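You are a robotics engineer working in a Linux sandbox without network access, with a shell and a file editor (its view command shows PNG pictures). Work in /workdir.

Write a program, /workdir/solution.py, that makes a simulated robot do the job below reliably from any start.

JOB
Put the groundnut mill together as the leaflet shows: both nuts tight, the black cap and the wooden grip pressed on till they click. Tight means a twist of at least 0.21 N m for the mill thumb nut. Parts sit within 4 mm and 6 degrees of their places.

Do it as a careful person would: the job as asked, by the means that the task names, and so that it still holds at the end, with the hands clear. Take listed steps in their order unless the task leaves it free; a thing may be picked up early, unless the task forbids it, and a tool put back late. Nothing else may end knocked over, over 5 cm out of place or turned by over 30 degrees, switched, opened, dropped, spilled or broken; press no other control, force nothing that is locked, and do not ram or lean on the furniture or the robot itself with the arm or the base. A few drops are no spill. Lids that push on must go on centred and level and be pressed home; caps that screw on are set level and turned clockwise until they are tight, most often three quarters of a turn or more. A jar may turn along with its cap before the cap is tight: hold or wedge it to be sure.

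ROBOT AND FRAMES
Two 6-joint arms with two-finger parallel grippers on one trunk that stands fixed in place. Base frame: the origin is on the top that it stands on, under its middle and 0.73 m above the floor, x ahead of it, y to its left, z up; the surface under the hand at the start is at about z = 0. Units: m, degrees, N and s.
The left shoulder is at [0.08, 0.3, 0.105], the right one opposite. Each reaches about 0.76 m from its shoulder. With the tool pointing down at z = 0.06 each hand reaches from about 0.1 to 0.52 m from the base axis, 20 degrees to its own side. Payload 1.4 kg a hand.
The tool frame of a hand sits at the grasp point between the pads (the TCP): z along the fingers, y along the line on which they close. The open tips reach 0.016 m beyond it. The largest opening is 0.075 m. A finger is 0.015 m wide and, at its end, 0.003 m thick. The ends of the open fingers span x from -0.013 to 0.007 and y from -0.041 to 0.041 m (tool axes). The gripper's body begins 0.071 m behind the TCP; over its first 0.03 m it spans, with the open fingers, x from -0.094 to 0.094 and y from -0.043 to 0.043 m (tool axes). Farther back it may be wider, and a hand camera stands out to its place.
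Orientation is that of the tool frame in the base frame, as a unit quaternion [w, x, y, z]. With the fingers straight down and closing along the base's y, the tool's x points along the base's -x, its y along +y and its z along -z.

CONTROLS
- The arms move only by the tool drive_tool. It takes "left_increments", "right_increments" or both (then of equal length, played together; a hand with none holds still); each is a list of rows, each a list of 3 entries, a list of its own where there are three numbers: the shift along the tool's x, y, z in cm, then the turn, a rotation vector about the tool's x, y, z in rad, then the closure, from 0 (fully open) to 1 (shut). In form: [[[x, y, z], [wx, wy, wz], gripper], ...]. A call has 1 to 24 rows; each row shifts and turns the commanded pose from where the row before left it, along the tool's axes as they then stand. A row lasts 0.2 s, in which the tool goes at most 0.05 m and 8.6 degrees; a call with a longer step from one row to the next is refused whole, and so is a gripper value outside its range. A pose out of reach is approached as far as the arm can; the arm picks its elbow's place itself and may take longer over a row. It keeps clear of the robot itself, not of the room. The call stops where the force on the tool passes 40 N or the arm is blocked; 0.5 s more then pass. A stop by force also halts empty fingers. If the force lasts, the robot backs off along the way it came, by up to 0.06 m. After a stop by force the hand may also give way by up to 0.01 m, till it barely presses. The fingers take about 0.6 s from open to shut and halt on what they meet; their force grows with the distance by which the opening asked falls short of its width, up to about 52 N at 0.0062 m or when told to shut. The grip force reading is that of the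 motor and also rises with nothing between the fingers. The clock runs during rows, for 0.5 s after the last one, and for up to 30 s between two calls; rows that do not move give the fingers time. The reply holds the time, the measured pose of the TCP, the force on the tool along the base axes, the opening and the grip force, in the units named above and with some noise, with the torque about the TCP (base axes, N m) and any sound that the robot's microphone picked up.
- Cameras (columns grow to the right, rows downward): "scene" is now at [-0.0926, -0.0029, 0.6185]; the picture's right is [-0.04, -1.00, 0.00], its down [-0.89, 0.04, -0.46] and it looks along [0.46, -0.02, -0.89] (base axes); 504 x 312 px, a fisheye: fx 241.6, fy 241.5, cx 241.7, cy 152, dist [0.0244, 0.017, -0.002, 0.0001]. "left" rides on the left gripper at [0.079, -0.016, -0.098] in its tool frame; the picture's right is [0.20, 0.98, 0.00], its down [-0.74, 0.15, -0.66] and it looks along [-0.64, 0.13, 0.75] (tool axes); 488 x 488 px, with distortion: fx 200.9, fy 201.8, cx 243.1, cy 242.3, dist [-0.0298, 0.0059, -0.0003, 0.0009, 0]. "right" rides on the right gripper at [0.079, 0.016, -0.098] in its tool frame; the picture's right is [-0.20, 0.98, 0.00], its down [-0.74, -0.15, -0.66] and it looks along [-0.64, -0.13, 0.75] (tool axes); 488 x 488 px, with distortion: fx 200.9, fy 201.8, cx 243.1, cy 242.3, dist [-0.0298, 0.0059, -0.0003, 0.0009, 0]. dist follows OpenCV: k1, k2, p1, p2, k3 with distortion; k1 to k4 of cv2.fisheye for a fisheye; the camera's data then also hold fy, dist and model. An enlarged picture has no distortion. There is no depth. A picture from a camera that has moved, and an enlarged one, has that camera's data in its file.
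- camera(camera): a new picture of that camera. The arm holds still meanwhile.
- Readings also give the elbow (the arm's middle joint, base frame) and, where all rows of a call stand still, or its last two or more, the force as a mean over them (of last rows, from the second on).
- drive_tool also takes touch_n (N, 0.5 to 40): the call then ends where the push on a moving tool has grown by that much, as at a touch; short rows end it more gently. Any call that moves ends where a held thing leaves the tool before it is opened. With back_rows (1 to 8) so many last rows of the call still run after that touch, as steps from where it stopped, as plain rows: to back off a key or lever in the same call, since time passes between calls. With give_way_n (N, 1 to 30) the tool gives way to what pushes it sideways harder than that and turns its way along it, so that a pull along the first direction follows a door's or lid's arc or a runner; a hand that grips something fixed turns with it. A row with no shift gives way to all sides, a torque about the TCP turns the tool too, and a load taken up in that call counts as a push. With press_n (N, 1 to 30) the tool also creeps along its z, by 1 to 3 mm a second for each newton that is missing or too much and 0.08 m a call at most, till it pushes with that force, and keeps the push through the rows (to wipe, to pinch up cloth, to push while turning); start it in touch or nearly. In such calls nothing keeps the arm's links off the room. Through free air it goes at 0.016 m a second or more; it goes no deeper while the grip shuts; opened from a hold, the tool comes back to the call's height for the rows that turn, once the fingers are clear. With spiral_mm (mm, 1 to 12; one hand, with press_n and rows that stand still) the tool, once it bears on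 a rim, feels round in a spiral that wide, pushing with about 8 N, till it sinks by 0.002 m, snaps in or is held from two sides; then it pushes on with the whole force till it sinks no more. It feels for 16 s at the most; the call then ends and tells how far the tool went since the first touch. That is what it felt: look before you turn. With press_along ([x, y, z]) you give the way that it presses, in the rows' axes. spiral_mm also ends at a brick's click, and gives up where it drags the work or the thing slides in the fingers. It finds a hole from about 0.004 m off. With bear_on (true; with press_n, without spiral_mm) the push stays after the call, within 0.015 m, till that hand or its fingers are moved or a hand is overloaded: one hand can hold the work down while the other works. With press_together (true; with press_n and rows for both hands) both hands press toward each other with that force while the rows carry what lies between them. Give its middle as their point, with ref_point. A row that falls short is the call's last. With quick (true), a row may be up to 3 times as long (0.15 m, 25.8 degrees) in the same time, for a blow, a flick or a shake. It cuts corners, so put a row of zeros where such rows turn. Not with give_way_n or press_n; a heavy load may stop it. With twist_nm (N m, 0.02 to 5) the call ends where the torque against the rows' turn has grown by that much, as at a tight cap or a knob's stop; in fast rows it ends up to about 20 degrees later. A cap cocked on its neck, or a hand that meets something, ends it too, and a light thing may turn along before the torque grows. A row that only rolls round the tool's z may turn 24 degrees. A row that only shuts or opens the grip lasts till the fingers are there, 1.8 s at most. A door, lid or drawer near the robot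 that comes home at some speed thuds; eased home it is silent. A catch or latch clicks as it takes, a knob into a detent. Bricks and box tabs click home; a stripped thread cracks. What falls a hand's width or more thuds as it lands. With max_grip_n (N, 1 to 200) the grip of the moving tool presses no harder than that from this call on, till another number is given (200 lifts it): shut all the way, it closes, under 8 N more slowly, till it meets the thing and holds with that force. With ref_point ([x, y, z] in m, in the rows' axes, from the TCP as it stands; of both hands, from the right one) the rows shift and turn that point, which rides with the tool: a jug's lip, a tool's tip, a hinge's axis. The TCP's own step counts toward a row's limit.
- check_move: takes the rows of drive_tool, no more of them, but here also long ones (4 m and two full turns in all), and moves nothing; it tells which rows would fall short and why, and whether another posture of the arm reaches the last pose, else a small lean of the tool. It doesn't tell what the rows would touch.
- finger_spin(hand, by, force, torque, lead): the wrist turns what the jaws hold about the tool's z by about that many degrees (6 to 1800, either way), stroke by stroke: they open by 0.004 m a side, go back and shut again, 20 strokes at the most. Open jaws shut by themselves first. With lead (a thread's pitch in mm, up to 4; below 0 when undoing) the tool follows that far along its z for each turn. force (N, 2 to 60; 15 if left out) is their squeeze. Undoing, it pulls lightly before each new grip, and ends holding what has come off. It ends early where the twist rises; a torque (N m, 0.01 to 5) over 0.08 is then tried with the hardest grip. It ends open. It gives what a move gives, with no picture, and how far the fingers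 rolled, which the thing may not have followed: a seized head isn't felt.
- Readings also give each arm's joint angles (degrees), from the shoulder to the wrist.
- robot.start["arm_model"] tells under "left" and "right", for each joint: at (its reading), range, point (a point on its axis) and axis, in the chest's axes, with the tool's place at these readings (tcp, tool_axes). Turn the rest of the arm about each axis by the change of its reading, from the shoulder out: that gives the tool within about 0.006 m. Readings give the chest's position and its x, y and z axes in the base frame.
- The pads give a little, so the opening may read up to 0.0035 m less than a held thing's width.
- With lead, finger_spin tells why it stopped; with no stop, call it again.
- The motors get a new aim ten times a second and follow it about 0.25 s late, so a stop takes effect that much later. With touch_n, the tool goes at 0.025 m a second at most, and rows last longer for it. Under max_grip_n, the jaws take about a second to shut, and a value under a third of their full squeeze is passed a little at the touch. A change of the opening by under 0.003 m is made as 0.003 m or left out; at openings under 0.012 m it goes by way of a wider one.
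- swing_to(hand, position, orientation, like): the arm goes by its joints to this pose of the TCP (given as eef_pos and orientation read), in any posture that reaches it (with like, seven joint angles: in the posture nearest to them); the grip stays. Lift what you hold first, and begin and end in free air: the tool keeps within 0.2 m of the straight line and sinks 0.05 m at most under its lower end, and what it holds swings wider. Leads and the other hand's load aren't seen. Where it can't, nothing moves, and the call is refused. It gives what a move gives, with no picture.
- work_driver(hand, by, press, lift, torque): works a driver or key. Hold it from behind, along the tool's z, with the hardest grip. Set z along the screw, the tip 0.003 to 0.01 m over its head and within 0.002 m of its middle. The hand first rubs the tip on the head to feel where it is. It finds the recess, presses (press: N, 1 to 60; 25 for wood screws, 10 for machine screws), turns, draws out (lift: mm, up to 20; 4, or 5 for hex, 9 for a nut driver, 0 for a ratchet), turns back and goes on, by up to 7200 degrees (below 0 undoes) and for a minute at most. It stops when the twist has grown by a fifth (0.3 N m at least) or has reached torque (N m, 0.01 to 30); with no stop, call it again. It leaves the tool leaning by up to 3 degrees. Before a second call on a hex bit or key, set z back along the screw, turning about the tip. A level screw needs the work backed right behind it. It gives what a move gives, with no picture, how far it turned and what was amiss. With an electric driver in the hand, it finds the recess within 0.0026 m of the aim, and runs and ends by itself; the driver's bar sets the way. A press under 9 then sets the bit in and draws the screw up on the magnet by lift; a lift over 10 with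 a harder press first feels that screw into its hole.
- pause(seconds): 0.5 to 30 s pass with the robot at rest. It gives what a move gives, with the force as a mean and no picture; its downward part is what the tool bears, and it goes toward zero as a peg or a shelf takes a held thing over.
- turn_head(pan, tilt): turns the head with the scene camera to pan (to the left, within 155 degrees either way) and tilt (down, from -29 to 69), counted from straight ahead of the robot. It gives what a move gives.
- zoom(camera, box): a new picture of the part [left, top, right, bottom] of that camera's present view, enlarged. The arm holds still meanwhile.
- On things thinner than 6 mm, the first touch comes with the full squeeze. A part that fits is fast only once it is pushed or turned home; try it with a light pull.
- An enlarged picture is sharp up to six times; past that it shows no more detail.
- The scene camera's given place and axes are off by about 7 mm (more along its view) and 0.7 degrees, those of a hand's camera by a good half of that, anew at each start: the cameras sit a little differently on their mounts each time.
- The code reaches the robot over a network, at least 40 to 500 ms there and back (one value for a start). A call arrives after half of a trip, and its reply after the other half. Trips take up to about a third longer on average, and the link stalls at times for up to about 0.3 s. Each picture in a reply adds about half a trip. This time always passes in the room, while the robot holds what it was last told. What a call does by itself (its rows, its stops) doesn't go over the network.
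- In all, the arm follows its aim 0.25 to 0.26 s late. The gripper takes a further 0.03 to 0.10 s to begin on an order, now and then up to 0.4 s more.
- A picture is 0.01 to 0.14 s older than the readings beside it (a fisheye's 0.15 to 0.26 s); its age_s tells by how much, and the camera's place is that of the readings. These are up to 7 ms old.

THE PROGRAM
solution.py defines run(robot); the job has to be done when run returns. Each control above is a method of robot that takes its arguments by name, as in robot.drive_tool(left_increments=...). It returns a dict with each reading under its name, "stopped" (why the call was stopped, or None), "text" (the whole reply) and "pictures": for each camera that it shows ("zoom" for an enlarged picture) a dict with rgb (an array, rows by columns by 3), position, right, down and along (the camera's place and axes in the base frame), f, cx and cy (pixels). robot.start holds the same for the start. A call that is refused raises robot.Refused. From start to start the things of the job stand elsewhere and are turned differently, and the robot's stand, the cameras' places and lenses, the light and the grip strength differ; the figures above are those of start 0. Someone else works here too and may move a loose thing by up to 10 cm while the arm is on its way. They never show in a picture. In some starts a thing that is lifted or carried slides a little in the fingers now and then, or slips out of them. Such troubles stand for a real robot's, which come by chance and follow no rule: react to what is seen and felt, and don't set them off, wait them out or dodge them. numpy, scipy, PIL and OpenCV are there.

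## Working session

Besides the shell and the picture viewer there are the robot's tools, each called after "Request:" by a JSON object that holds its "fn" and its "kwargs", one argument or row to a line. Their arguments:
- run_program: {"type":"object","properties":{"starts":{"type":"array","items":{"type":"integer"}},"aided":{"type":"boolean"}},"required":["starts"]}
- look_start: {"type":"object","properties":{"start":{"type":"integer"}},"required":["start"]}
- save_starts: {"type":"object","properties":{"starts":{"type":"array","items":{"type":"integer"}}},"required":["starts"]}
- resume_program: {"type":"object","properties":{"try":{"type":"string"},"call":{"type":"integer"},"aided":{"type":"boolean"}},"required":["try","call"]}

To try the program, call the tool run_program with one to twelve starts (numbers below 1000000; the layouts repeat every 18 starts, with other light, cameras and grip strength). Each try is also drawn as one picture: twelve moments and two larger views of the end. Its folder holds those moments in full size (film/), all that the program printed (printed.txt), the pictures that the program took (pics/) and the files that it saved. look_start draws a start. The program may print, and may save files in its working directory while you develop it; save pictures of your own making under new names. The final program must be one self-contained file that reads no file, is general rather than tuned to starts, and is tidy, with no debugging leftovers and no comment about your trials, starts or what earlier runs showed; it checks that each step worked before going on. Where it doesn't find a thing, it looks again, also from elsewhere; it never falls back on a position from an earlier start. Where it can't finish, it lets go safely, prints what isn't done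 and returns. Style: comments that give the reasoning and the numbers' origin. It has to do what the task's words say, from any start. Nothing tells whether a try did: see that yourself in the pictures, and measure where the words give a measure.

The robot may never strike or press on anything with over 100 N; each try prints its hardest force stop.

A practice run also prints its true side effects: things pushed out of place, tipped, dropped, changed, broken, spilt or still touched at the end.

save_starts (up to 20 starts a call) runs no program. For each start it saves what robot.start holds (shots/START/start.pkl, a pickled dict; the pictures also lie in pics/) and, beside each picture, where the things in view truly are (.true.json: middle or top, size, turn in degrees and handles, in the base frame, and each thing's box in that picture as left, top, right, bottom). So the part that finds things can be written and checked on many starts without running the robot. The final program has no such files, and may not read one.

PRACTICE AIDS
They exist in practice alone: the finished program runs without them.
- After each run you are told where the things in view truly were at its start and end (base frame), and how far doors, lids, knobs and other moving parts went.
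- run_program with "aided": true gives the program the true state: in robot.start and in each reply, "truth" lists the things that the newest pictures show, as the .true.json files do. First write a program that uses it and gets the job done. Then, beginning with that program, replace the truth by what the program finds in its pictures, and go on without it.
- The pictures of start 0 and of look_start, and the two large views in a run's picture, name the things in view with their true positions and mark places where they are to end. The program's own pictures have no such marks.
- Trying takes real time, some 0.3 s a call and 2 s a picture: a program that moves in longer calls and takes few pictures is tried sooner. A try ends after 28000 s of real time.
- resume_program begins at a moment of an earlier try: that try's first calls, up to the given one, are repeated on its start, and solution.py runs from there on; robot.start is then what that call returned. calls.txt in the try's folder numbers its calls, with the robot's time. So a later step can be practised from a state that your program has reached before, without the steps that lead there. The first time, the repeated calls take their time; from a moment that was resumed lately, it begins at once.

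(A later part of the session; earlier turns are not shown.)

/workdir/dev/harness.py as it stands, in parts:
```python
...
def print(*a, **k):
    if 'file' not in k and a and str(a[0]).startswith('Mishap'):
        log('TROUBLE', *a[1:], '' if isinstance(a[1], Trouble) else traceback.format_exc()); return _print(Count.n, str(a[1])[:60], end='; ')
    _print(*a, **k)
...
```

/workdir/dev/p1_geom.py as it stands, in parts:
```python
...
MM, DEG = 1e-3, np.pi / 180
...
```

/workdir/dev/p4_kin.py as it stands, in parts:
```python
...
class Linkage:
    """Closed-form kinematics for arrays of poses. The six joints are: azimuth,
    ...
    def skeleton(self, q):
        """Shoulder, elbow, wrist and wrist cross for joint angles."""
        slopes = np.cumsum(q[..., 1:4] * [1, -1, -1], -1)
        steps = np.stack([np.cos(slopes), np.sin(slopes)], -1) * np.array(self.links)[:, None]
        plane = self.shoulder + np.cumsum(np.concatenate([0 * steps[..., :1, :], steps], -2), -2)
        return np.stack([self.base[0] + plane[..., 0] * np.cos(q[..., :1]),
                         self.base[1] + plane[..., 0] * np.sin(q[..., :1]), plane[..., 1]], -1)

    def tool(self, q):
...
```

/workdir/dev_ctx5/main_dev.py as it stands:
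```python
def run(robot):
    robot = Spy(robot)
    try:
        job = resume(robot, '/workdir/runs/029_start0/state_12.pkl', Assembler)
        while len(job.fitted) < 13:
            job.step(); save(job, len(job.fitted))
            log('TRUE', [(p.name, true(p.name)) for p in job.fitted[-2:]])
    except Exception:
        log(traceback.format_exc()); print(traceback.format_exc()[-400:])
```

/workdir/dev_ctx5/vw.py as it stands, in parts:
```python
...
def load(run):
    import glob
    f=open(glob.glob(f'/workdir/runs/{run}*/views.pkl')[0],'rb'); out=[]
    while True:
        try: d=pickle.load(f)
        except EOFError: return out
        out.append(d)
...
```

```bash
cd /workdir/dev; cat p7_plan.py harness.py main_dev.py main_x.py lg
```

```text
# ----------------------------------------------------------------------------
# Free space, grasps and routes.
# ----------------------------------------------------------------------------
def hand_balls():
    """Balls (x, y, z, radius in tool axes) that cover a shut hand and its camera, and the
    way each goes as the hand opens. A finger is a wedge that widens away from the camera."""
    balls = []
    for z, xs, radius, out in ((13.5, (-2, 3.5), 2.5, 1.3), (7.5, (-9, -3, 3), 3.2, 2.2), (0, (-15, -6, 3.5), 4.5, 3),
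                               (-11, (-24, -11, 2), 6.5, 4.5), (-24, (-35, -18, -1), 9, 7.5),
                               (-40, (-54, -29, -3), 12, 10.5), (-59, (-82, -56, -30, -4), 14, 12.5)):
        balls += [(x, side * out, z, radius) for x in xs for side in (-1, 1)]
    sides = [np.sign(ball[1]) for ball in balls]
    balls += [(x, y, -84, 16) for x in (-82, -57, -32, -7) for y in (-28, 0, 28)]
    balls += [(-68, 0, -105, 30), (-40, 0, -125, 33), (-44, 0, -162, 36), (12, 0, -119, 12), (42, 0, -116, 16),
              (84, -16, -111, 22), (84, 16, -111, 22)]
    return np.array(balls) * MM, np.pad(sides, (0, len(balls) - len(sides))) / 2


HAND, OPENS = hand_balls()


def hand_centres(T, gap):
    """Where the hand's balls are, for rows of tool poses."""
    return (HAND[:, :3] @ T[:, :3, :3].transpose(0, 2, 1) + T[:, None, :3, 3]
            + OPENS[:, None] * (T[:, :3, 1] * np.reshape(gap, (-1, 1)))[:, None])


def arm_balls(linkage, q):
    """Centres of balls of radius LINK that cover the arm from shoulder to wrist."""
    shoulder, elbow, wrist, cross = np.moveaxis(linkage.skeleton(q), -2, 0)
    flat = unit((cross - linkage.base) * [1, 1, 0])
    motor = cross + 0.045 * np.cross(unit(cross - wrist), np.cross(UP, flat))
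    return np.stack([shoulder + s * (elbow - shoulder) for s in (0.2, 0.4, 0.6, 0.8)]
                    + [elbow + s * (wrist - elbow) for s in (0, 0.2, 0.4, 0.6, 0.8, 1)] + [cross, motor], -2)


LINK = 0.042


def robot_rods(linkage, q):
    """Rods (end, end, radius) round the trunk, both arms' feet and one arm at rest. The robot
    keeps a hand, reckoned as fully open and where it is read to be, out of them. Their sizes
    are fitted to where check_move stops a hand; the metal itself is some 12 mm slimmer."""
    shoulder, elbow, wrist, cross = linkage.skeleton(q)
    x, y = linkage.base[:2]
    rods = [((0, 0, 0), (0, 0, 0.04), 55), ((-0.01, 0, 0), (-0.01, 0, 0.65), 35), (shoulder, shoulder, 52),
            (shoulder, elbow, 42), (elbow, wrist, 42), (cross, linkage.tool(q)[:3, 3], 110)]
    rods += [((x, side - 0.07, 0.039), (x, side + 0.07, 0.039), 44) for side in (y, -y)]
    return [(np.array(a), np.array(b), radius * MM) for a, b, radius in rods]


def from_line(points, a, b):
    """The distances from points to the stretch from a to b."""
    along, off = unit(b - a), points - a
    return np.linalg.norm(off - np.clip(off @ along, 0, length(b - a))[..., None] * along, axis=-1)


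class Space:
    """What is in the way: the table, points on the things on it, the wall on its left and the robot."""

    def __init__(self, points, wall, rods, daring):
        self.tree, self.wall, self.rods, self.daring = cKDTree(points), wall, rods, daring

    def from_robot(self, centres, radii):
        """The least distance from each row of balls to the robot's rods, as a column."""
        middles, least = centres.mean(1), np.full(len(centres), 0.08)
        size = np.max(np.linalg.norm(centres[0] - middles[0], axis=1) + radii) + 0.02
        for a, b, radius in self.rods:
            near = from_line(middles, a, b) < size + radius + least
            least[near] = np.minimum(least[near], (from_line(centres[near], a, b) - radii).min(1) - radius)
        return least[:, None]

    def room(self, centres, radii):
        gap = self.tree.query(centres, distance_upper_bound=float(np.max(radii)) + 0.04)[0]
        return np.minimum(np.minimum(gap, self.wall - centres[..., 1]) - radii, 0.04)

    def clearance(self, arm, q, gap, load=None):
        """The least distance from arm, hand and load (points in tool axes) to anything,
        for each row of joints. The fingertips may come five times as near to the table."""
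        T = arm.tools(q)
        links = arm_balls(arm.linkage, q + arm.offsets) + arm.drift
        centres, small = hand_centres(T, gap), HAND[:, 3] < 0.01
        least = [self.room(centres[:, small], HAND[small, 3]), self.room(centres[:, ~small], HAND[~small, 3]),
                 self.room(links, LINK), (centres[..., 2] - HAND[:, 3]) * np.where(HAND[:, 2] > -0.02, 5, 1)]
        # The readings' error shifts with the posture, so room from the robot's guard counts half.
        least += [self.from_robot(hand_centres(arm.linkage.tool(q), WIDEST), HAND[:, 3]) / 2 + 2 * MM,
                  self.from_robot(centres, HAND[:, 3] - 0.012), self.from_robot(links[:, 4:], LINK)]
        # The hand against its own upper arm and base; check_move stops the camera 90 and 118 mm from them.
        own = np.concatenate([links[:, :4], np.tile(arm.linkage.base + arm.drift + UP * [[-0.03], [0.02]], (len(q), 1, 1))], 1)
        apart = np.linalg.norm(centres[:, [0, 1, -10, -8, -2, -1], None] - own[:, None], axis=3)
        least += [apart[:, :4].min(2) - LINK - 0.035, apart[:, 4:, :4].min(2) - 0.083, apart[:, 4:, 4:].min(2) - 0.11]
        if load is not None:
            points = load @ T[:, :3, :3].transpose(0, 2, 1) + T[:, None, :3, 3]
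            least += [self.room(points, 0.002), points[..., 2], self.from_robot(points, -0.01),
                      np.linalg.norm(points[:, :, None] - own[:, None], axis=3).min(2) - LINK - 0.01]
        return np.min([each.min(1) for each in least], 0)

    def merit(self, arm, tools, gaps):
        """How good tool poses are, from 0 (only just possible) to 1 (ample room and reach).
        There is one gap of the fingers for all, or one for each entry of the first axis."""
        q = arm.joints(tools.reshape(-1, 4, 4))
        gaps = np.repeat(gaps, len(q) // np.size(gaps))
        merit = np.minimum((arm.linkage.slack(q) - 3 * DEG) / (10 * DEG), 1)
        able = merit > -self.daring
        if able.any():
            merit[able] = np.minimum(merit[able], (self.clearance(arm, q[able], gaps[able]) - 3 * MM) / (9 * MM))
        return merit.reshape(tools.shape[:-2]) + self.daring

    def route(self, arm, goal, gap, load=None):
        """Joint angles that lead from where the arm is to `goal` through free air, over a
        net of way points. In a tight spot the margin shrinks and the net grows denser."""
        ends = np.array([arm.q, goal])
        if self.clearance(arm, ends[1:], gap, load)[0] < 0:
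            raise Trouble(f"there is no room for the {arm.side} arm where it is to go")
        raised = arm.joints(lifted(arm.tools(ends), [0.025, 0.05, 0.09, 0.15])).reshape(-1, 6)
        back = arm.joints([T @ pose((0, 0, -d)) for T in arm.tools(ends) for d in (0.04, 0.08)])
        net = arm.joints(spread_out(arm, (0.2, 0.29, 0.38, 0.47), ((0.1, 15), (0.18, 25), (0.27, 42), (0.36, 70))))
        scatter = np.random.default_rng(0).normal(0, np.array([6, 6, 8, 12, 15, 20]) * DEG, (80, 1, 6))
        for margin, more in ((0.022, 0), (0.012, 0), (0.012, 80), (0.005, 80)):
            nodes = np.vstack([raised, back, net, (ends + scatter[:more]).reshape(-1, 6)])
            nodes = nodes[arm.linkage.slack(nodes) > 3 * DEG]
            nodes = np.vstack([ends, nodes[self.clearance(arm, nodes, gap, load) > min(margin, 0.008)]])
            chain = self.shortest_way(arm, nodes, gap, load, margin)
            if chain:
                return nodes[chain]
        raise Trouble(f"there is no free way for the {arm.side} arm")

    def shortest_way(self, arm, nodes, gap, load, margin):
        """The nodes that lead from the first to the second, or None. Legs are checked only as needed."""
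        places, tight = arm.tools(nodes)[:, :3, 3], self.clearance(arm, nodes[:2], gap, load)
        far = np.linalg.norm(places[:, None] - places, axis=2) + 0.1 * np.linalg.norm(nodes[:, None] - nodes, axis=2)
        cost, checked = far + 0.03, set()
        for _ in range(500):
            total, before = dijkstra(cost, indices=0, return_predecessors=True)
            if not np.isfinite(total[1]):
                break
            chain = [1]
            while chain[0]:
                chain.insert(0, before[chain[0]])
            legs = [leg for leg in zip(chain, chain[1:]) if leg not in checked]
            if not legs:
                return chain
            for i, j in legs:
                checked.add((i, j))
                q = np.linspace(nodes[i], nodes[j], int(far[i, j] / 0.012) + 2)
                # Close to a tight start or goal the margin may be as small as it is there.
                away = np.linalg.norm(arm.tools(q)[:, None, :3, 3] - places[:2], axis=2)
                needed = np.minimum(np.min(tight - 0.002 + 0.15 * away, 1), margin)
                if np.any(self.clearance(arm, q, gap, load) < needed):
                    cost[i, j] = cost[j, i] = np.inf
        return None


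def spread_out(arm, radii, levels, turns=(0,)):
    """Tool poses all over an arm's share of the table. Levels are (height, tilt);
    `turns` head the hand aside from straight out."""
    azimuths = -np.sign(arm.linkage.base[1]) * np.arange(-30, 91, 15) * DEG
    return np.array([pose([*(arm.linkage.base[:2] + r * np.array([np.cos(a), np.sin(a)])), z],
                          hand_axes(a + aside * DEG, tilt * DEG))
                     for a in azimuths for r in radii for z, tilt in levels for aside in turns])


class Grasp:
    """A way to hold a part: the tool's pose in the part's frame and the width
    between the pads (given in mm and degrees). `slant` leans the whole hand about its
    heading, for a sloping wall. `cost`, and a tilt other than the `best`, count against it."""

    def __init__(self, point, heading, tilt, width, floor=0.0, depth=None, slant=0.0, spare=18, cost=0.0, best=25):
        lean = turn(slant * DEG * np.array([np.cos(heading * DEG), np.sin(heading * DEG), 0]))
        axes = lean @ hand_axes(heading * DEG, tilt * DEG)
        if depth is None:
            # The pads take the point as deep between them as leaves the tips 3 mm over the floor.
            free = point[2] - floor - 3 - 6 * abs(axes[2, 0])
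            depth = np.clip(16 - free / max(-axes[2, 2], 0.1), 3, 13)
        self.tool = self.start = pose((np.array(point) - axes @ [1, 0, depth]) * MM, axes)
        self.point, self.width, self.up = np.array(point) * MM, width * MM, lean @ UP
        self.gap = min(self.width + spare * MM, WIDEST)
        self.cost = cost + abs(abs(tilt) - best) / 200

    def as_held(self, T):
        """This grasp with the part at T in the hand."""
        grasp = copy.copy(self)
        grasp.tool = grasp.start = inverse(T)
        return grasp

    def askew(self, degrees=(0, 0, 0), aside=0):
        """This grasp begun turned (about the part's axes) or some millimetres aside, for where
        the hand cannot get at the part squarely. The closing pads bring the part into line."""
        grasp = copy.copy(self)
        grasp.start = turned_about(self.tool, np.array(degrees) * DEG, self.point) @ pose((0, aside * MM, 0))
        grasp.gap = min(self.gap + 0.2 * MM * length(degrees), WIDEST)
        grasp.cost += length(degrees) / 100 + abs(aside) / 25
        return grasp


def grasps_for(part):
    """The ways to hold a part. One that has toppled may also be taken from its side or from below."""
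    name, tilts = part.name, (-15, 0, 12, 22, 28, 34, 39, 43)
    steep = [50, 58, 66, 78, 90, 102, 114, 126, 133, 140, 160, -70, -90, -110, -126, -133, -140, -160] * bool(part.toppled)
    if name in ("lower burr", "upper burr"):
        return ([Grasp((0, 0, 9), 0, t, 56).askew(aside=aside) for t in tilts for aside in (0, -5, 5)]
                + [Grasp((0, 0, 8), 0, t, 56, depth=10) for t in steep])
    if name == "bowl":
        return [Grasp((0, 0, 18), 0, t, 37.8, floor=5.3) for t in tilts]
    if name == "spindle":
        return [Grasp((0, 0, z), 0, t, 10, depth=13.5 + part.toppled, cost=(z - 125) / 150)
                for z in (125, 145) for t in (22, 28, 34, 39, 45, 55, *steep[1:])]
    if name == "hopper":
        # Across the wall, clear of the ears. The pads settle midway between the cone's slope and the upright rim.
        return [Grasp((48.5 * np.cos(a * DEG), 48.5 * np.sin(a * DEG), 40), a + 90 * s, t, 9, depth=5,
                      slant=17 * s, spare=24)
                for a in range(30, 151, 12) for s in (-1, 1) for t in (*tilts, *steep[:3])]
    if name == "bridge":
        # Across the middle ring the fingers can turn 24 degrees before they meet the bar.
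        # Held by its far half, its near end would hide everything from the camera.
        return ([Grasp((-28, 0, 8), 0, t, 13.6, cost=0.15) for t in tilts]
                + [Grasp((0, 0, 8), h, t, 24, cost=0.01 * (24 - abs(h)))
                   for h in (-24, -16, 16, 24) for t in (*tilts, 48, 54, 59)])
    if name == "crank":
        return [Grasp((x, 0, 7), h, t, 13.6).askew((0, 0, a))
                for x in (30, 55) for h in (0, 180) for t in (*tilts, 48, 54) for a in (0, -14, 14, -28, 28)]
    if name == "grip":  # the less the hand is tilted at the pin, the more of the mill its camera sees
        return [Grasp((0, 0, 20), 0, s * t, 23.6, depth=9 + abs(t - 90) / 20, best=58).askew((a, 0, 0))
                for s in (-1, 1) for t in range(50, 131, 8) for a in (0, -18, 18, -32, 32)]
    height, width = {"worm": (22, 24.2), "nut": (13, 29.2), "collar": (19, 22), "cap": (11, 22)}[name]
    return ([Grasp((0, 0, height), 0, t, width) for t in tilts]
            + [Grasp((0, 0, height), 0, t, width, depth=10 if abs(t) < 130 else 12) for t in steep])


def alike(kind, T):
    """The poses in which a part at T looks the same."""
    period = kind.period or 10 * DEG
    return np.array([T @ upright((0, 0, 0), a) for a in np.arange(0, 2 * np.pi - 1e-6, period)])


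def lifted(poses, heights):
    out = np.repeat(poses[..., None, :, :], len(heights), -3)
    out[..., 2, 3] += heights
    return out


# ======================= development harness (not in the final file)
import pickle, time, os, sys, traceback
np.set_printoptions(linewidth=200, suppress=True, precision=2)
LOG = open('log.txt', 'w')
def log(*a):
    print(f'[{Count.n}]', *a, file=LOG, flush=True)
class Count:
    n = 0
    last = -1
    arm = None
    truth = []
NAMES = {'bowl': 'paste bowl', 'spindle': 'mill spindle', 'worm': 'feed worm', 'hopper': 'mill hopper', 'bridge': 'bridge bar', 'collar': 'spacer collar', 'crank': 'mill crank', 'nut': 'mill thumb nut', 'cap': 'spindle cap', 'grip': 'crank grip', 'lower burr': 'lower burr', 'upper burr': 'upper burr'}
def true(name):
    return ' '.join(f"{[round(c * 1000) for c in t['centre']]} yaw {t['yaw']:.0f} tilt {t['tilt']}" for t in Count.truth if t['name'] == NAMES[name])
class Spy:
    def __init__(s, r): s.r = r; s.start = r.start; s.Refused = r.Refused
    def __getattr__(s, k):
        f = getattr(s.r, k)
        def g(**kw):
            out = f(**kw); Count.n += 1
            if out.get('truth'):
                tr = out['truth']; Count.truth = tr['things'] if isinstance(tr, dict) else tr
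            if k == 'zoom' and 'heard' in out['text']: log('   zoom heard', out['text'].partition('heard:')[2].partition('\n')[0])
            if k == 'drive_tool':
                h = 'left' if 'left_increments' in kw else 'right'
                extra = [l for l in out['text'].split('\n') if not l.startswith(('stops so far', 'left_', 'right_', 'time_s', 'chest', 'head pan', 'left joints', 'right joints'))]
                log('   drive', h[0], len(kw[h + '_increments']), {a: b for a, b in kw.items() if 'incr' not in a} or '', np.array(out[h + '_eef_pos']) * 1000,
                    'F', np.round(out[h + '_wrist_force']).astype(int), 'M', np.array(out[h + '_wrist_torque']), 'o %.1f' % (out[h + '_opening'] * 1000), 'g %.0f' % out[h + '_grip_force'], (out['stopped'] or '').split(';')[0][15:], ' '.join(extra).split('stopped in row')[0][:200])
            return out
        return g
def overlay(view, scene, others=()):
    im = view.rgb.copy()
    for i, (s, T) in enumerate(scene):
        p, a = visible_edges(view, s, T, [x for j, x in enumerate(scene) if j != i] + list(others), 7)
        for u in (view.project(p) if len(p) else []): cv2.circle(im, tuple(np.round(u * 16).astype(int)), 12, (0, 255, 0), -1, cv2.LINE_AA, 4)
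    return im
DUMP = open('views.pkl', 'wb')
def report(who, view, solids, T, sup, P, others, pivot):
    m = hull_of(solids).mean(0) if pivot is None else pivot
    name = next((k for k, v in KINDS.items() if v.solids is solids), 'stand' if solids[0] is STAND[0] else 'peg')
    log('   ', who, name, 'sup %.2f' % sup, 'd', (carry(T, m) - carry(P, m)) * 1000, 'r', turn_of(T @ inverse(P)) / DEG)
    cv2.imwrite(f'f{Count.n:04d}_{who}_{name.replace(" ", "")}.jpg', overlay(view, [(solids, T)], others)[..., ::-1])
    nm = lambda s: next((k for k, v in KINDS.items() if v.solids is s), None) or ('stand' if s[0] is STAND[0] else 'spindle' if len(s) < 3 else (abs(s[1].top[0, 1]) + 0.0006) * 2)
    pickle.dump(dict(n=Count.n, who=who, name=name, png=cv2.imencode('.png', view.rgb)[1], focal=view.focal, centre=view.centre, eye=view.eye, T=T, sup=sup, P=P, arm=Count.arm,
                     others=[(nm(s), X) for s, X in others], truth=Count.truth), DUMP); DUMP.flush()
def caller():
    who = sys._getframe(2)
    while who.f_code.co_name.startswith('<'): who = who.f_back
    return who.f_code.co_name
_fit = fit
def fit(views, solids, T, others=(), spread=(5 * MM, 3 * DEG), prior=None, reach=4 * MM, pivot=None):
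    out = _fit(views, solids, T, others, spread, prior, reach, pivot)
    if caller() not in ('judged', 'find_stand', 'locate', 'get_bearings', 'rise_of', 'see_hexagon'):
        report(caller(), views[0], solids, out[0], out[1], T if prior is None else prior, others, pivot)
    return out
_locate = locate
def locate(view, solids, T, others, spread, reach, pivot=None, wide=False):
    out = _locate(view, solids, T, others, spread, reach, pivot, wide)
    report(caller(), view, solids, out[0], out[1], T, others, pivot); return out
_travel = Table.travel
def travel(s, arm, goal, gap=None):
    t = time.time(); _travel(s, arm, goal, gap); log('travel', arm.side, 'q', np.round(arm.q / DEG), 't %.1f' % (time.time() - t))
Table.travel = travel
def wrap_method(cls, name, after):
    f = getattr(cls, name)
    def g(s, *a, **k):
        out = f(s, *a, **k); after(s, out, *a); return out
    setattr(cls, name, g)
def _obs(s, T, *a):
    p = s.hold.part
    log('  OBS', p.name, (T[:3, 3] - s.stand[:3, 3]) * 1000, 'lean', T[:2, 2] / DEG, 'yaw %.1f' % (yaw_of(T) / DEG), 'TRUE', true(p.name))
wrap_method(Fitter, 'observe', _obs)
_take = Fitter.take_hold
def take(s, part, m):
    T = m.source @ m.grasp.start; Z = m.target @ m.grasp.tool
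    f = lambda T: 'head %.0f tilt %.0f' % (np.arctan2(-T[0, 1], T[1, 1]) / DEG, np.arccos(-T[2, 2]) / DEG)
    log('=== TAKE', part.name, m.arm.side, 'merit %.2f' % m.merit, 'at', part.middle * 1000, f(T), '->', f(Z), 'pt', m.grasp.point * 1000, 'twist %.0f' % (m.twist / DEG), 'skew %.0f' % (length(turn_of(inverse(m.grasp.start) @ m.grasp.tool)) / DEG), 'SEAT' if m.seat else m.target[:2, 3] * 1000); return _take(s, part, m)
Fitter.take_hold = take
wrap_method(Fitter, 'see_peg', lambda s, d, *a: log('  PEG', d * 1000, 'TRUE', true('spindle')))
wrap_method(Fitter, 'lower', lambda s, ok, goal, *a: log('  LOWERED', ok, '%.1f' % ((s.hold.pose - goal)[2, 3] / MM)))
def _rise(s, r, arm, part, *a):
    if r is None: return log('  RISE', part.name, 'ABSENT', 'TRUE', true(part.name))
    log('  RISE', part.name, '%.1f' % (r / MM), 'sup %.2f' % edge_strengths(Count.view, part.kind.solids, shifted(part.T, r * UP), s.scene(part) + [arm.hand()]).mean(), 'TRUE', true(part.name))
    cv2.imwrite(f'f{Count.n:04d}_inspect.jpg', overlay(Count.view, [(part.kind.solids, shifted(part.T, r * UP))], s.scene(part))[..., ::-1])
wrap_method(Fitter, 'rise_of', _rise)
wrap_method(Assembler, 'see_handle', lambda s, T, arm: log('  HANDLE', (inverse(arm.tool) @ T @ [PIN * MM, 0, 0.0356, 1])[:3] / MM, turn_of(inverse(s.stand @ SEATS[CRANK].place) @ T) / DEG, true('crank')))
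wrap_method(Assembler, 'see_hexagon', lambda s, o: log('  HEX %.0f' % (yaw_of(s.fitted[1].T) / DEG), true('spindle')))
wrap_method(Assembler, 'widest_swivel', lambda s, o, n: log('SWIVEL', o[0].side, len(o[1]) * 7, '%.0f' % (np.arccos(-o[1][0, 2, 2]) / DEG)))
wrap_method(Assembler, 'best_fork', lambda s, o, *a: log('FORK', o[0].side, len(o[1]), 'astray %.0f' % (s.astray / DEG), 'head %.0f tilt %.0f' % (np.arctan2(-o[1][0][0, 1], o[1][0][1, 1]) / DEG, np.arccos(-o[1][0][2, 2]) / DEG)))
wrap_method(Arm, 'learn', lambda s, o, *a: log('   learn', s.side, s.offsets / DEG, s.drift * 1000, turn_of(s.bias) / DEG))
def _surv(s, o):
    log('SURVEY', s.stand[:2, 3] * 1000, [(p.name, np.round(p.middle[:2] * 1000).astype(int).tolist()) for p in s.loose])
    log('TRUTH', [(t['name'], [round(c * 1000) for c in t['centre']], t['tilt']) for t in Count.truth])
wrap_method(Table, 'survey', _surv)
def _head(s, v, *a):
    pickle.dump(dict(rgb=v.rgb, focal=v.focal, centre=v.centre, eye=v.eye, truth=Count.truth), open(f'head{Count.n:04d}.pkl', 'wb'))
wrap_method(Table, 'head_view', _head); wrap_method(Table, 'second_eye', _head)
wrap_method(Table, 'centre_frame', lambda s, o: log('CENTRED', s.stand[:2, 3] * 1000, [a.drift * 1000 for a in s.arms]))
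_print = print
def print(*a, **k):
    if 'file' not in k and a and str(a[0]).startswith('Mishap'):
        log('TROUBLE', *a[1:], '' if isinstance(a[1], Trouble) else traceback.format_exc()); return _print(Count.n, str(a[1])[:60], end='; ')
    _print(*a, **k)
_look = Arm.look
def look(s, *a):
    Count.view = _look(s, *a); Count.arm = (s.side, s.q.copy(), s.linkage.tool(s.q), s.mount, s.opening); return Count.view
Arm.look = look
wrap_method(Arm, 'send', lambda s, o, *a: log('   sag', (s.aim - s.q) / DEG, 'q', s.q / DEG))
def pack(job):
    P = lambda p: p and (p.name, p.T)
    arms = [{k: v for k, v in a.__dict__.items() if k not in ('robot', 'linkage', 'reply', 'lens')} for a in job.arms]
    d = {k: v for k, v in job.__dict__.items() if k not in ('robot', 'arms', 'loose', 'fitted', 'hold', 'head', 'move', 'mishaps', 'lost')}
    lens = lambda v: {k: x for k, x in v.__dict__.items() if k not in ('rgb', 'log')}
    return dict(d=d, arms=arms, links=[a.linkage.__dict__ for a in job.arms], lenses=[lens(a.lens) for a in job.arms], loose=[P(p) for p in job.loose], fitted=[P(p) for p in job.fitted], head=lens(job.head), n=Count.n)
def unpack(S, robot, cls):
    def make(c, d):
        o = c.__new__(c); o.__dict__.update(d); return o
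    job = make(cls, S['d']); job.robot = robot; job.hold = None; job.sounds = []
    job.arms = [make(Arm, dict(a, robot=robot, sounds=job.sounds, linkage=make(Linkage, k), lens=make(View, l))) for a, k, l in zip(S['arms'], S['links'], S['lenses'])]
    job.loose = [Part(*p) for p in S['loose']]; job.fitted = [Part(*p) for p in S['fitted']]
    job.head = make(View, S['head'])
    job.mishaps = []
    for k, v in dict(lost=[], blind=0, daring=0.0, fixtures=cKDTree(job.clutter)).items(): job.__dict__.setdefault(k, v)
    job.sounds += ["snap"] * (len(job.fitted) > CAP)
    for a in job.arms:
        if not hasattr(a, 'offsets'):
            a.offsets = np.zeros(6); a.sightings = []; a.bias, a.drift = a.at_mill; a.at_mill = None
    Count.n = S['n']; return job
def save(job, tag):
    pickle.dump(pack(job), open(f'state_{tag}.pkl', 'wb')); log('#### saved', tag, 'cpu %.0f' % time.process_time())
def resume(robot, path, cls):
    return unpack(pickle.load(open(path, 'rb')), robot, cls)
def run(robot):
    robot = Spy(robot)
    try:
        job = Assembler(robot); job.begin()
        for step in range(len(job.fitted), 13):
            job.do_step(step); save(job, step + 1)
        for arm in job.arms: job.park(arm)
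        print('DONE')
    except Exception:
        log(traceback.format_exc()); print('FAILED at', len(job.fitted))
def run(robot):
    robot = Spy(robot)
    try:
        job = resume(robot, '/workdir/runs/038_start29/state_12.pkl', Assembler)
        job.left_edge = min(job.left_edge, job.stand[1, 3] + 0.337)
        for step in range(len(job.fitted), 13):
            job.do_step(step); save(job, step + 1)
        print('DONE')
    except Exception:
        log(traceback.format_exc()); print('FAILED at', len(job.fitted))
#!/bin/bash
# lg RUN [from] [to] [grep -v pattern]
d=$(ls -d /workdir/runs/$1* | head -1)
awk -F'[][]' -v a=${2:-0} -v b=${3:-99999} '$2+0>=a && $2+0<=b' $d/log.txt | grep -Ev "${4:-  drive|get_bearings|see_hold|travel|   sag}" | sed 's/  */ /g' | cut -c1-${W:-170}
```

```bash
cd /workdir/dev; W=260 ./lg 041_start34 150 215 "get_bearings|see_hold|   sag" | tail -50; ls /workdir/runs/041_start34 | grep -v "^f0\|^f1" | head -40
```

```text
[183] travel right q [ 51. 78. 101. 24. 9. -2.] t 6.8
[185] drive r 3 [314.7 49.1 45.6] F [ 4 5 -1] M [-0.06 0.04 -0.09] o 23.5 g 53 
[186] drive r 6 {'touch_n': 20} [316.8 48.6 26. ] F [-1 1 2] M [-0.05 0.1 -0.11] o 23.5 g 53 
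[187] drive r 1 [317.4 49.8 26.6] F [1 1 3] M [-0.1 0.08 -0.06] o 42.2 g 0 
[188] drive r 6 [317.4 48.6 68.3] F [-1 0 -4] M [ 0.08 -0.07 0. ] o 42.2 g 0 
[188] === TAKE worm left merit 0.69 at [320. 50. 17.] head -40 tilt 28 -> head -1 tilt 28 pt [ 0. 0. 22.] twist 0 skew 0 SEAT
[189] drive r 24 [ 303.9 -295.8 528.3] F [ 0 1 -4] M [-0.07 -0.11 0.03] o 42.2 g 0 
[190] drive r 3 [ 295.5 -304.1 533.6] F [1 4 2] M [-0.03 -0.07 -0.07] o 42.2 g 0 
[190] travel right q [ -1. 130. 75. 41. -0. 1.] t 5.2
[191] drive l 24 [ 0.4 282.7 848.1] F [ 2 -11 -3] M [-0.06 0.09 0.07] o 74.5 g 0 6 (left hand): the force on the tool passed its limit at 40 N (the readings are from after the stop) 
[191] TROUBLE the left arm was stopped on its way: stopped in row 6 (left hand): the force on the tool passed its limit at 40 N (the readings are from after the stop) 
[191] === TAKE worm left merit 0.69 at [320. 50. 17.] head -20 tilt 28 -> head -1 tilt 28 pt [ 0. 0. 22.] twist 0 skew 0 SEAT
[192] drive l 24 [ -2.5 289.8 847.9] F [ 1 -6 -2] M [-0.05 0.08 0.09] o 74.5 g 0 8 (left hand): the force on the tool passed its limit at 40 N (the readings are from after the stop) 
[192] TROUBLE the left arm was stopped on its way: stopped in row 8 (left hand): the force on the tool passed its limit at 40 N (the readings are from after the stop) 
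[192] === TAKE worm left merit 0.69 at [320. 50. 17.] head -60 tilt 28 -> head -1 tilt 28 pt [ 0. 0. 22.] twist 0 skew 0 SEAT
[193] drive l 24 [ 57. 257.6 848.3] F [0 0 2] M [0.02 0.06 0.02] o 74.5 g 0 
[194] drive l 24 [144. 301.2 839.5] F [1 1 1] M [-0.06 -0.05 -0.02] o 74.5 g 0 
[195] drive l 17 [298.4 299.1 534. ] F [ 1 -2 4] M [-0.06 -0.09 0.04] o 74.5 g 0 
[196] drive l 23 [325.8 57. 79.1] F [-2 2 1] M [ 0.02 -0.07 0.1 ] o 42.5 g 0 
[196] travel left q [-41. 84. 96. 52. -8. 21.] t 16.6
[197] sight worm sup 0.81 d [-5.14 -6.64 1.82] r [-0.29 0.16 -0. ]
[197] learn left [-0.18 0.34 0.1 -0.27 -0.87 -5.01] [3.9 7.36 0.13] [-0.2 0.12 0.39]
[198] drive l 4 [321.9 47.6 57.1] F [0 1 2] M [ 0.03 0.06 -0.09] o 42.5 g 0 
[199] sight worm sup 0.80 d [0.24 0.24 0.33] r [-0.09 0.05 0. ]
[199] learn left [-0.15 0.42 0.15 -0.24 -0.89 -4.98] [ 3.73 6.67 -0.35] [-0.27 0.17 0.43]
[200] drive l 5 {'touch_n': 25} [321.5 48.5 25.9] F [0 0 4] M [0.04 0.06 0.05] o 42.5 g 0 
[201] sight worm sup 0.90 d [ 0.16 0.19 -0.25] r [-0.08 0.03 -0.01]
[201] learn left [-0.12 0.49 0.2 -0.21 -0.9 -4.96] [ 3.68 6.14 -0.24] [-0.34 0.22 0.46]
[202] drive l 2 [321.4 49.6 23. ] F [-2 0 2] M [0.08 0.1 0.07] o 42.5 g 0 
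[203] drive l 1 [321.8 49.4 23. ] F [ 2 -2 4] M [0.07 0.04 0.09] o 22.4 g 53 
[204] drive l 7 [319.5 51.1 80.2] F [ 1 -1 -4] M [-0.05 -0.06 0.01] o 22.4 g 53 
[206] drive l 19 [410. 266.8 254.7] F [-5 0 -5] M [-0.02 -0.1 0.1 ] o 22.4 g 53 
[206] travel left q [-6. 81. 52. 92. -1. 9.] t 7.6
[207] learn left [-0.09 0.5 0.2 -0.24 -0.93 -4.97] [0.28 1.3 0.8 ] [ 0.07 -0.3 -0.28]
[207] OBS worm [ 1.56 -3.76 232.19] lean [0.01 0.55] yaw -10.3 TRUE [406, 266, 250] yaw -79 tilt 0
[208] drive l 3 [409.6 269.8 242.3] F [ 5 -1 4] M [0.01 0.07 0.08] o 22.4 g 53 
[209] drive l 2 [410. 269.7 242.6] F [ 2 -1 -1] M [-0.06 0.07 0.07] o 22.4 g 53 
[210] drive l 2 [409.5 270.6 244.6] F [ 3 -1 1] M [-0.01 0.02 0.04] o 22.4 g 53 
[211] drive l 2 [407.3 270.2 243.1] F [ 1 0 -1] M [-0.01 0.05 0.06] o 22.4 g 53 
[212] learn left [-0.11 0.5 0.2 -0.24 -0.89 -5.01] [0.22 0.62 0.14] [-0.11 -0.31 -0.45]
[213] second_eye stand sup 0.61 d [ 0.78 0.35 -0.75] r [ 0.04 0.04 -0.01]
[213] see_lean peg sup 0.54 d [-0.02 -0.1 -0.08] r [-0.55 -2.47 -0. ]
[213] see_lean peg sup 0.54 d [-0.02 -0.1 -0.08] r [-0.55 -2.47 0. ]
[213] see_lean peg sup 0.54 d [-0.02 -0.1 -0.08] r [-0.55 -2.47 -0. ]
[213] see_lean peg sup 0.54 d [-0.02 -0.1 -0.08] r [-0.55 -2.47 0. ]
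[213] see_lean peg sup 0.54 d [-0.02 -0.1 -0.08] r [-0.55 -2.47 -0. ]
[213] PEG [-7.43 1.56 -0.25] TRUE [402, 271, 124] yaw -39 tilt 3
[213] OBS worm [ 7.27 -2.37 220.1 ] lean [-0.64 0.01] yaw -10.2 TRUE [404, 269, 238] yaw -79 tilt 1
[214] drive l 2 [398.2 273.2 242. ] F [ 6 -1 4] M [ 0.03 -0.06 0.08] o 22.4 g 53 
[215] drive l 2 [398.2 272.8 242.5] F [-4 0 -5] M [ 0.05 -0.08 0.07] o 22.4 g 52 
calls.txt
film
film.png
head0014.pkl
head0068.pkl
head0073.pkl
head0076.pkl
head0079.pkl
head0108.pkl
head0114.pkl
head0117.pkl
head0143.pkl
head0148.pkl
head0153.pkl
head0157.pkl
head0160.pkl
head0213.pkl
head0219.pkl
head0225.pkl
head0230.pkl
head0233.pkl
head0311.pkl
head0317.pkl
head0320.pkl
head0364.pkl
head0370.pkl
head0373.pkl
head0573.pkl
head0578.pkl
head0581.pkl
head0685.pkl
head0689.pkl
head0692.pkl
head0725.pkl
head0730.pkl
head0736.pkl
head0742.pkl
head0745.pkl
head0775.pkl
head0781.pkl
```

```bash
cd /workdir/dev; W=220 ./lg 041_start34 160 195 "get_bearings|see_hold|sight|learn" | grep -E "drive l|sag|TAKE|travel" | tail -40; sed -n 185,196p /workdir/runs/041_start34/calls.txt | cut -c1-300; ls /workdir/runs/041_start34/film; cat /workdir/runs/041_start34/printed.txt | head -40
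```

```text
[165] travel left q [ -6. 101. 72. 87. 0. 5.] t 1.6
[166] === TAKE worm right merit 0.98 at [172.49 276.24 16.99] head 100 tilt 43 -> head 60 tilt 43 pt [ 0. 0. 22.] twist 0 skew 0 [320. 50.]
[167] drive l 19 [298. 298.4 530.6] F [0 0 1] M [0.04 0.09 0.03] o 74.5 g 0 
[167] sag [ 0.8 0.23 -0.12 -0.78 -0.86 -0.45] q [ -0.54 130.19 75.34 40.32 0.22 -0.07]
[167] sag [ 0.4 0.23 -0.12 -0.78 -0.86 -0.45] q [ -0.54 130.19 75.34 40.32 0.22 -0.07]
[167] travel left q [ -1. 130. 75. 40. 0. -0.] t 3.9
[168] drive l 24 [ 99.6 294.1 848.1] F [-1 1 -3] M [ 0.05 0.03 -0.01] o 74.5 g 0 
[169] drive l 24 [ 28.9 281. 848.1] F [ 1 -1 -3] M [-0.02 -0.04 0.04] o 74.5 g 0 
[170] drive l 16 [-79.6 277.2 846.8] F [ 1 0 -4] M [-0.1 0.07 0.05] o 74.5 g 0 
[170] sag [-1.01 0.25 0.98 -0.09 0.63 0.6 ] q [-168.69 89.78 20.7 -24.19 -1.5 -0.9 ]
[172] sag [-0.82 -0.18 0.33 0.23 0.26 -0.35] q [ 76.59 43.31 41.65 52.01 14.84 -17.24]
[172] sag [-0.4 -0.18 0.33 0.23 0.26 -0.35] q [ 76.59 43.31 41.65 52.01 14.84 -17.24]
[172] travel right q [ 77. 43. 42. 52. 15. -17.] t 6.5
[174] sag [-0.59 -0.43 -0.33 -0.73 0.56 0.37] q [ 76.08 42.43 46.02 46.75 15.75 -15.42]
[175] sag [-0.4 -0.53 -0.77 -0.32 0.11 0.3 ] q [ 75.86 42.54 46.16 46.34 16.2 -15.35]
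[177] sag [-0.49 -0.44 -0.28 -0.39 0.05 -0.55] q [ 75.67 41.18 50.23 40.97 16.53 -16.73]
[179] sag [-0.59 -0.38 -0.33 -0.21 0.17 -0.52] q [ 75.73 40.89 50.48 40.78 16.41 -16.76]
[180] sag [-0.53 -0.23 -0.04 -0.08 0.18 -0.59] q [ 75.67 40.74 50.18 40.66 16.4 -16.69]
[181] sag [-0.54 0.07 -0.23 0.32 0.06 -0.38] q [ 75.68 41.55 38.66 54.22 16.52 -16.9 ]
[183] sag [-0.63 0.51 0.68 -1.7 -0.49 0.52] q [ 50.69 78.28 100.87 23.94 8.64 -2.31]
[183] sag [-0.4 0.51 0.68 -1.7 -0.49 0.52] q [ 50.69 78.28 100.87 23.94 8.64 -2.31]
[183] travel right q [ 51. 78. 101. 24. 9. -2.] t 6.8
[185] sag [-0.51 0.44 0.22 -1.13 0.59 -0.86] q [ 50.53 79.01 107.42 16.08 9.46 -2.97]
[186] sag [-0.34 -0.19 0.06 -0.92 -0.04 -0.62] q [ 50.27 76.67 109.85 11.01 9.54 -3.23]
[187] sag [-0.39 -0.15 0.02 -0.46 -0.06 -0.48] q [ 50.32 76.63 109.89 10.54 9.56 -3.37]
[188] sag [-0.25 0.23 -0.33 0.99 -0.17 -0.41] q [ 50.18 81.14 104.43 20.9 9.67 -3.43]
[188] === TAKE worm left merit 0.69 at [320. 50. 17.] head -40 tilt 28 -> head -1 tilt 28 pt [ 0. 0. 22.] twist 0 skew 0 SEAT
[190] sag [ 0.85 -0.07 -0.15 0.45 -0.95 0.28] q [ -1.1 130.3 74.81 40.54 -0.05 0.71]
[190] sag [ 0.4 -0.07 -0.15 0.45 -0.95 0.28] q [ -1.1 130.3 74.81 40.54 -0.05 0.71]
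[190] travel right q [ -1. 130. 75. 41. -0. 1.] t 5.2
[191] drive l 24 [ 0.4 282.7 848.1] F [ 2 -11 -3] M [-0.06 0.09 0.07] o 74.5 g 0 6 (left hand): the force on the tool passed its limit at 40 N (the readings are from after the stop) 
[191] sag [0. 0. 0. 0. 0. 0.] q [-170.12 98.64 27.91 -30.1 1.59 2.85]
[191] === TAKE worm left merit 0.69 at [320. 50. 17.] head -20 tilt 28 -> head -1 tilt 28 pt [ 0. 0. 22.] twist 0 skew 0 SEAT
[192] drive l 24 [ -2.5 289.8 847.9] F [ 1 -6 -2] M [-0.05 0.08 0.09] o 74.5 g 0 8 (left hand): the force on the tool passed its limit at 40 N (the readings are from after the stop) 
[192] sag [0. 0. 0. 0. 0. 0.] q [-169.4 98.97 28.31 -29.51 -0.23 -1.06]
[192] === TAKE worm left merit 0.69 at [320. 50. 17.] head -60 tilt 28 -> head -1 tilt 28 pt [ 0. 0. 22.] twist 0 skew 0 SEAT
[193] drive l 24 [ 57. 257.6 848.3] F [0 0 2] M [0.02 0.06 0.02] o 74.5 g 0 
[194] drive l 24 [144. 301.2 839.5] F [1 1 1] M [-0.06 -0.05 -0.02] o 74.5 g 0 
[195] drive l 17 [298.4 299.1 534. ] F [ 1 -2 4] M [-0.06 -0.09 0.04] o 74.5 g 0 
[195] sag [ 1.21 -0.03 -0.29 1.39 -0.68 -0.02] q [ -1.16 130.13 75.39 39.36 1.14 0.72]
185 379.6 s drive_tool
186 381.6 s drive_tool
187 382.8 s drive_tool
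188 384.8 s drive_tool
189 390.7 s drive_tool
190 392.1 s drive_tool
191 394.2 s drive_tool
192 396.7 s drive_tool
193 402.5 s drive_tool
194 408.2 s drive_tool
195 412.4 s drive_tool
196 418.1 s drive_tool
00_0s.png
01_68s.png
02_155s.png
03_224s.png
04_346s.png
05_546s.png
06_832s.png
07_1086s.png
08_1343s.png
09_1575s.png
10_1939s.png
11_2295s.png
191 the left arm was stopped on its way: stopped in row 6 (left ; 192 the left arm was stopped on its way: stopped in row 8 (left ; 289 no arm can bring the bridge from where it lies; 493 the nut does not get tight; 1108 a pose is out of the right arm's reach; 1108 a pose is out of the right arm's reach; 1108 a pose is out of the right arm's reach; 1108 a pose is out of the right arm's reach; 1108 a pose is out of the right arm's reach; FAILED at 13
```

View /workdir/runs/041_start34/film.png

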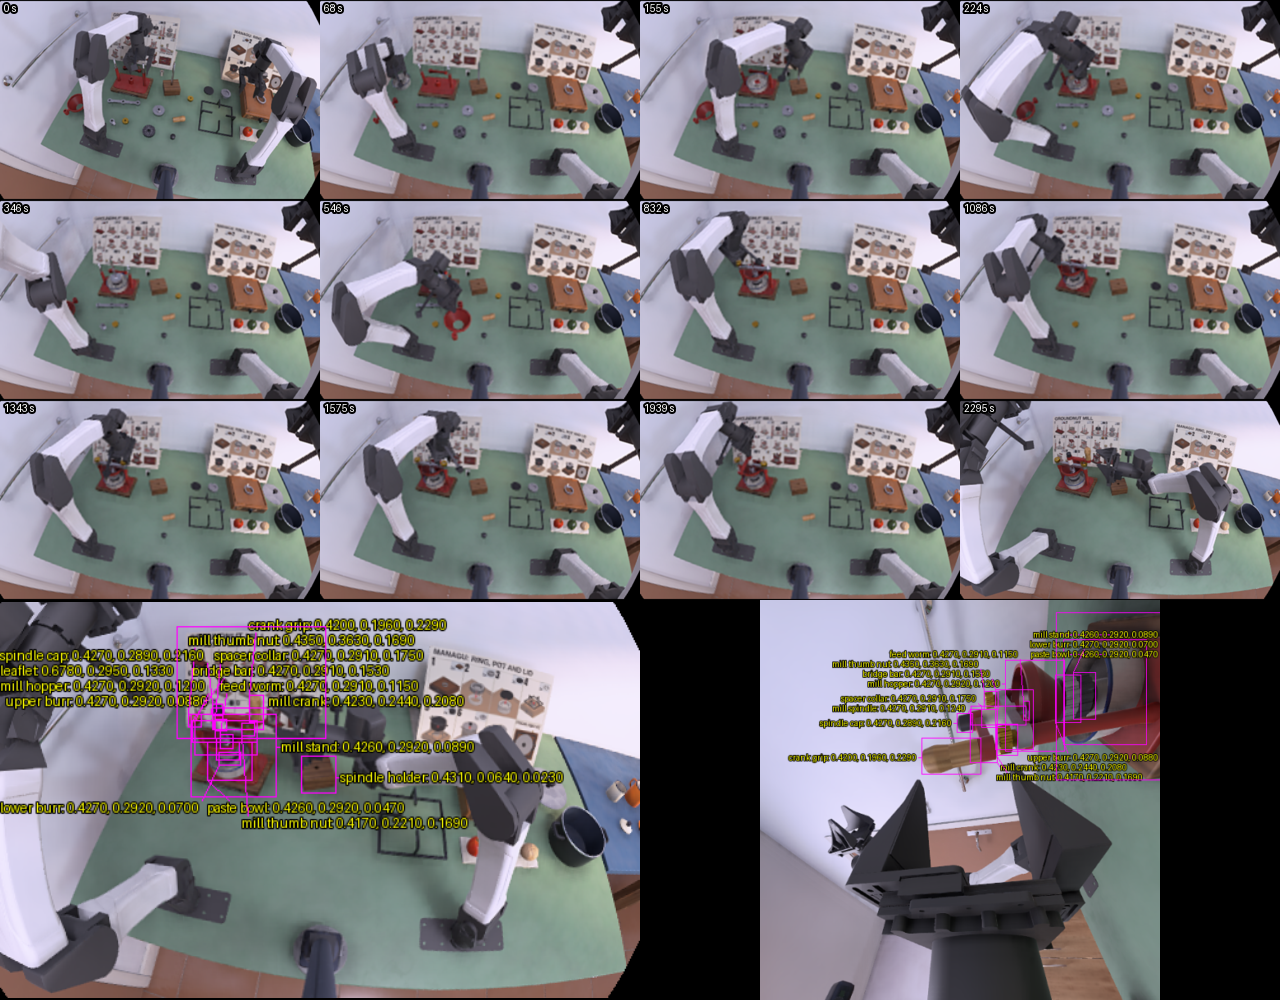

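```bash
cd /workdir/dev; cat p4_kin.py | sed -n 1,60p; cat vw.py; cat > t80.py <<'E'
from vw import *
import pickle
S=pickle.load(open('/workdir/runs/041_start34/state_4.pkl','rb'))
L=Linkage.__new__(Linkage); L.__dict__.update(S['links'][0])
for q in ([0,130,75,40,0,0],[0,100,28,-30,0,0],[0,98.6,27.9,-30,0,0],[0,90,22,-25,0,0],[0,100,45,-45,0,0],[0,105,55,-45,0,0],[0,110,65,-45,0,0]):
    q=np.array(q)*DEG
    print(q/DEG, [np.round((p-L.base)[[0,2]]*1000) for p in L.skeleton(q)], np.round((L.tool(q)[:3,3]-L.base)*1000))
print(L.base, L.low/DEG, L.high/DEG)
E
python t80.py
```

```text
# ----------------------------------------------------------------------------
# The arm's geometry.
# ----------------------------------------------------------------------------
def spins(axis, angles):
    """Rotation matrices about one coordinate axis, for an array of angles."""
    R = np.zeros(np.shape(angles) + (3, 3))
    i, j = (axis + 1) % 3, (axis + 2) % 3
    R[..., axis, axis] = 1
    R[..., i, i] = R[..., j, j] = np.cos(angles)
    R[..., j, i], R[..., i, j] = np.sin(angles), -np.sin(angles)
    return R


MOVING = [0, 1, 3, 4, 5, 6]  # of the seven joints in the readings, the third is fixed
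LEVEL_HAND = np.array([[0, 0, 1], [0, 1, 0], [-1, 0, 0]], float)  # fingers along x, camera below


def hand_axes(heading, tilt, roll=0.0):
    """Tool axes with the fingers `tilt` from straight down, towards `heading`."""
    return turn(UP * heading) @ spins(1, np.pi / 2 - tilt) @ spins(0, roll) @ LEVEL_HAND


class Linkage:
    """Closed-form kinematics for arrays of poses. The six joints are: azimuth,
    upper arm's elevation, elbow bend, wrist bend, wrist yaw and roll."""

    def __init__(self, model, chest):
        point, axis = np.array(model["point"]) + chest, unit(model["axis"])
        self.base, shoulder, elbow, wrist = point[0], point[1], point[3], point[4]
        ends = np.linalg.lstsq(np.c_[axis[5], -axis[6]], point[6] - point[5], rcond=None)[0]
        cross = point[6] + ends[1] * axis[6]  # where the yaw and roll axes meet
        tool = pose(np.array(model["tcp"]) + chest, np.array(model["tool_axes"]).T)
        self.shoulder = np.array([length((shoulder - self.base)[:2]), shoulder[2]])
        self.links = length(elbow - shoulder), length(wrist - elbow), length(cross - wrist)
        self.offset = -carry(inverse(tool), cross)
        now = self.joints(tool)
        room = (np.array(model["range"]) - np.array(model["at"])[:, None])[MOVING] * DEG
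        # Each joint's sense follows from its axis; these are the axes of mine.
        side = np.array([-np.sin(now[0]), np.cos(now[0]), 0])
        mine = [UP, -side, side, side, np.cross(unit(cross - wrist), side), tool[:3, 2]]
        self.sense = np.sign(np.sum(axis[MOVING] * mine, 1))
        self.zero = now - self.sense * np.array(model["at"])[MOVING] * DEG
        self.low, self.high = np.sort(now[:, None] + self.sense[:, None] * room, 1).T

    def from_readings(self, degrees):
        return self.zero + self.sense * np.array(degrees)[MOVING] * DEG

    def joints(self, T):
        """Joint angles for tool poses; NaN where the arm is too short."""
        R = T[..., :3, :3]
        w = T[..., :3, 3] - R @ self.offset - [*self.base[:2], 0]
        azimuth = np.arctan2(w[..., 1], w[..., 0])
        local = spins(2, -azimuth) @ R @ LEVEL_HAND.T
        yaw = np.arcsin(np.clip(local[..., 1, 0], -1, 1))
        pitch = np.arctan2(local[..., 2, 0], local[..., 0, 0])
        roll = np.arctan2(-local[..., 1, 2], local[..., 1, 1])
        upper, fore, short = self.links
        out = np.hypot(w[..., 0], w[..., 1]) - self.shoulder[0] - short * np.cos(pitch)
exec(open('/workdir/dev/off.py').read())
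def load(run):
    import glob
    f=open(glob.glob(f'/workdir/runs/{run}*/views.pkl')[0],'rb'); out=[]
    while True:
        try: d=pickle.load(f)
        except EOFError: return out
        out.append(d)
def mk(d):
    rgb=cv2.imdecode(d['png'],1); E=d['eye']
    return View(dict(rgb=rgb,f=d['focal'][0],fy=d['focal'][1],cx=d['centre'][0],cy=d['centre'][1],right=E[:3,0],down=E[:3,1],along=E[:3,2],position=E[:3,3]))
def oth(d,drop=()):
    return [((KINDS[n].solids if n in KINDS else STAND) if isinstance(n,str) else hand_solids(n),X) for n,X in d['others'] if n not in drop]
[  0. 130.  75.  40.   0.   0.] [array([20., 41.]), array([-150.,  243.]), array([ -5., 450.]), array([ 66., 469.])] [238.   0. 469.]
[  0. 100.  28. -30.   0.   0.] [array([20., 41.]), array([-26., 301.]), array([ 52., 541.]), array([ 37., 613.])] [ 45.   0. 785.]
[  0.   98.6  27.9 -30.    0.    0. ] [array([20., 41.]), array([-20., 302.]), array([ 64., 540.]), array([ 50., 613.])] [ 62.   0. 784.]
[  0.  90.  22. -25.   0.   0.] [array([20., 41.]), array([ 20., 305.]), array([114., 539.]), array([111., 613.])] [146.   0. 781.]
[  0. 100.  45. -45.   0.   0.] [array([20., 41.]), array([-26., 301.]), array([119., 508.]), array([106., 580.])] [120.   0. 752.]
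[  0. 105.  55. -45.   0.   0.] [array([20., 41.]), array([-48., 296.]), array([114., 489.]), array([107., 563.])] [137.   0. 732.]
[  0. 110.  65. -45.   0.   0.] [array([20., 41.]), array([-70., 289.]), array([108., 467.]), array([108., 541.])] [152.   0. 708.]
[0.06 0.3  0.06] [-173.    -28.01  -11.75  -74.26  -87.99 -118.  ] [148.   177.99 161.25 101.74  88.01 118.  ]
```

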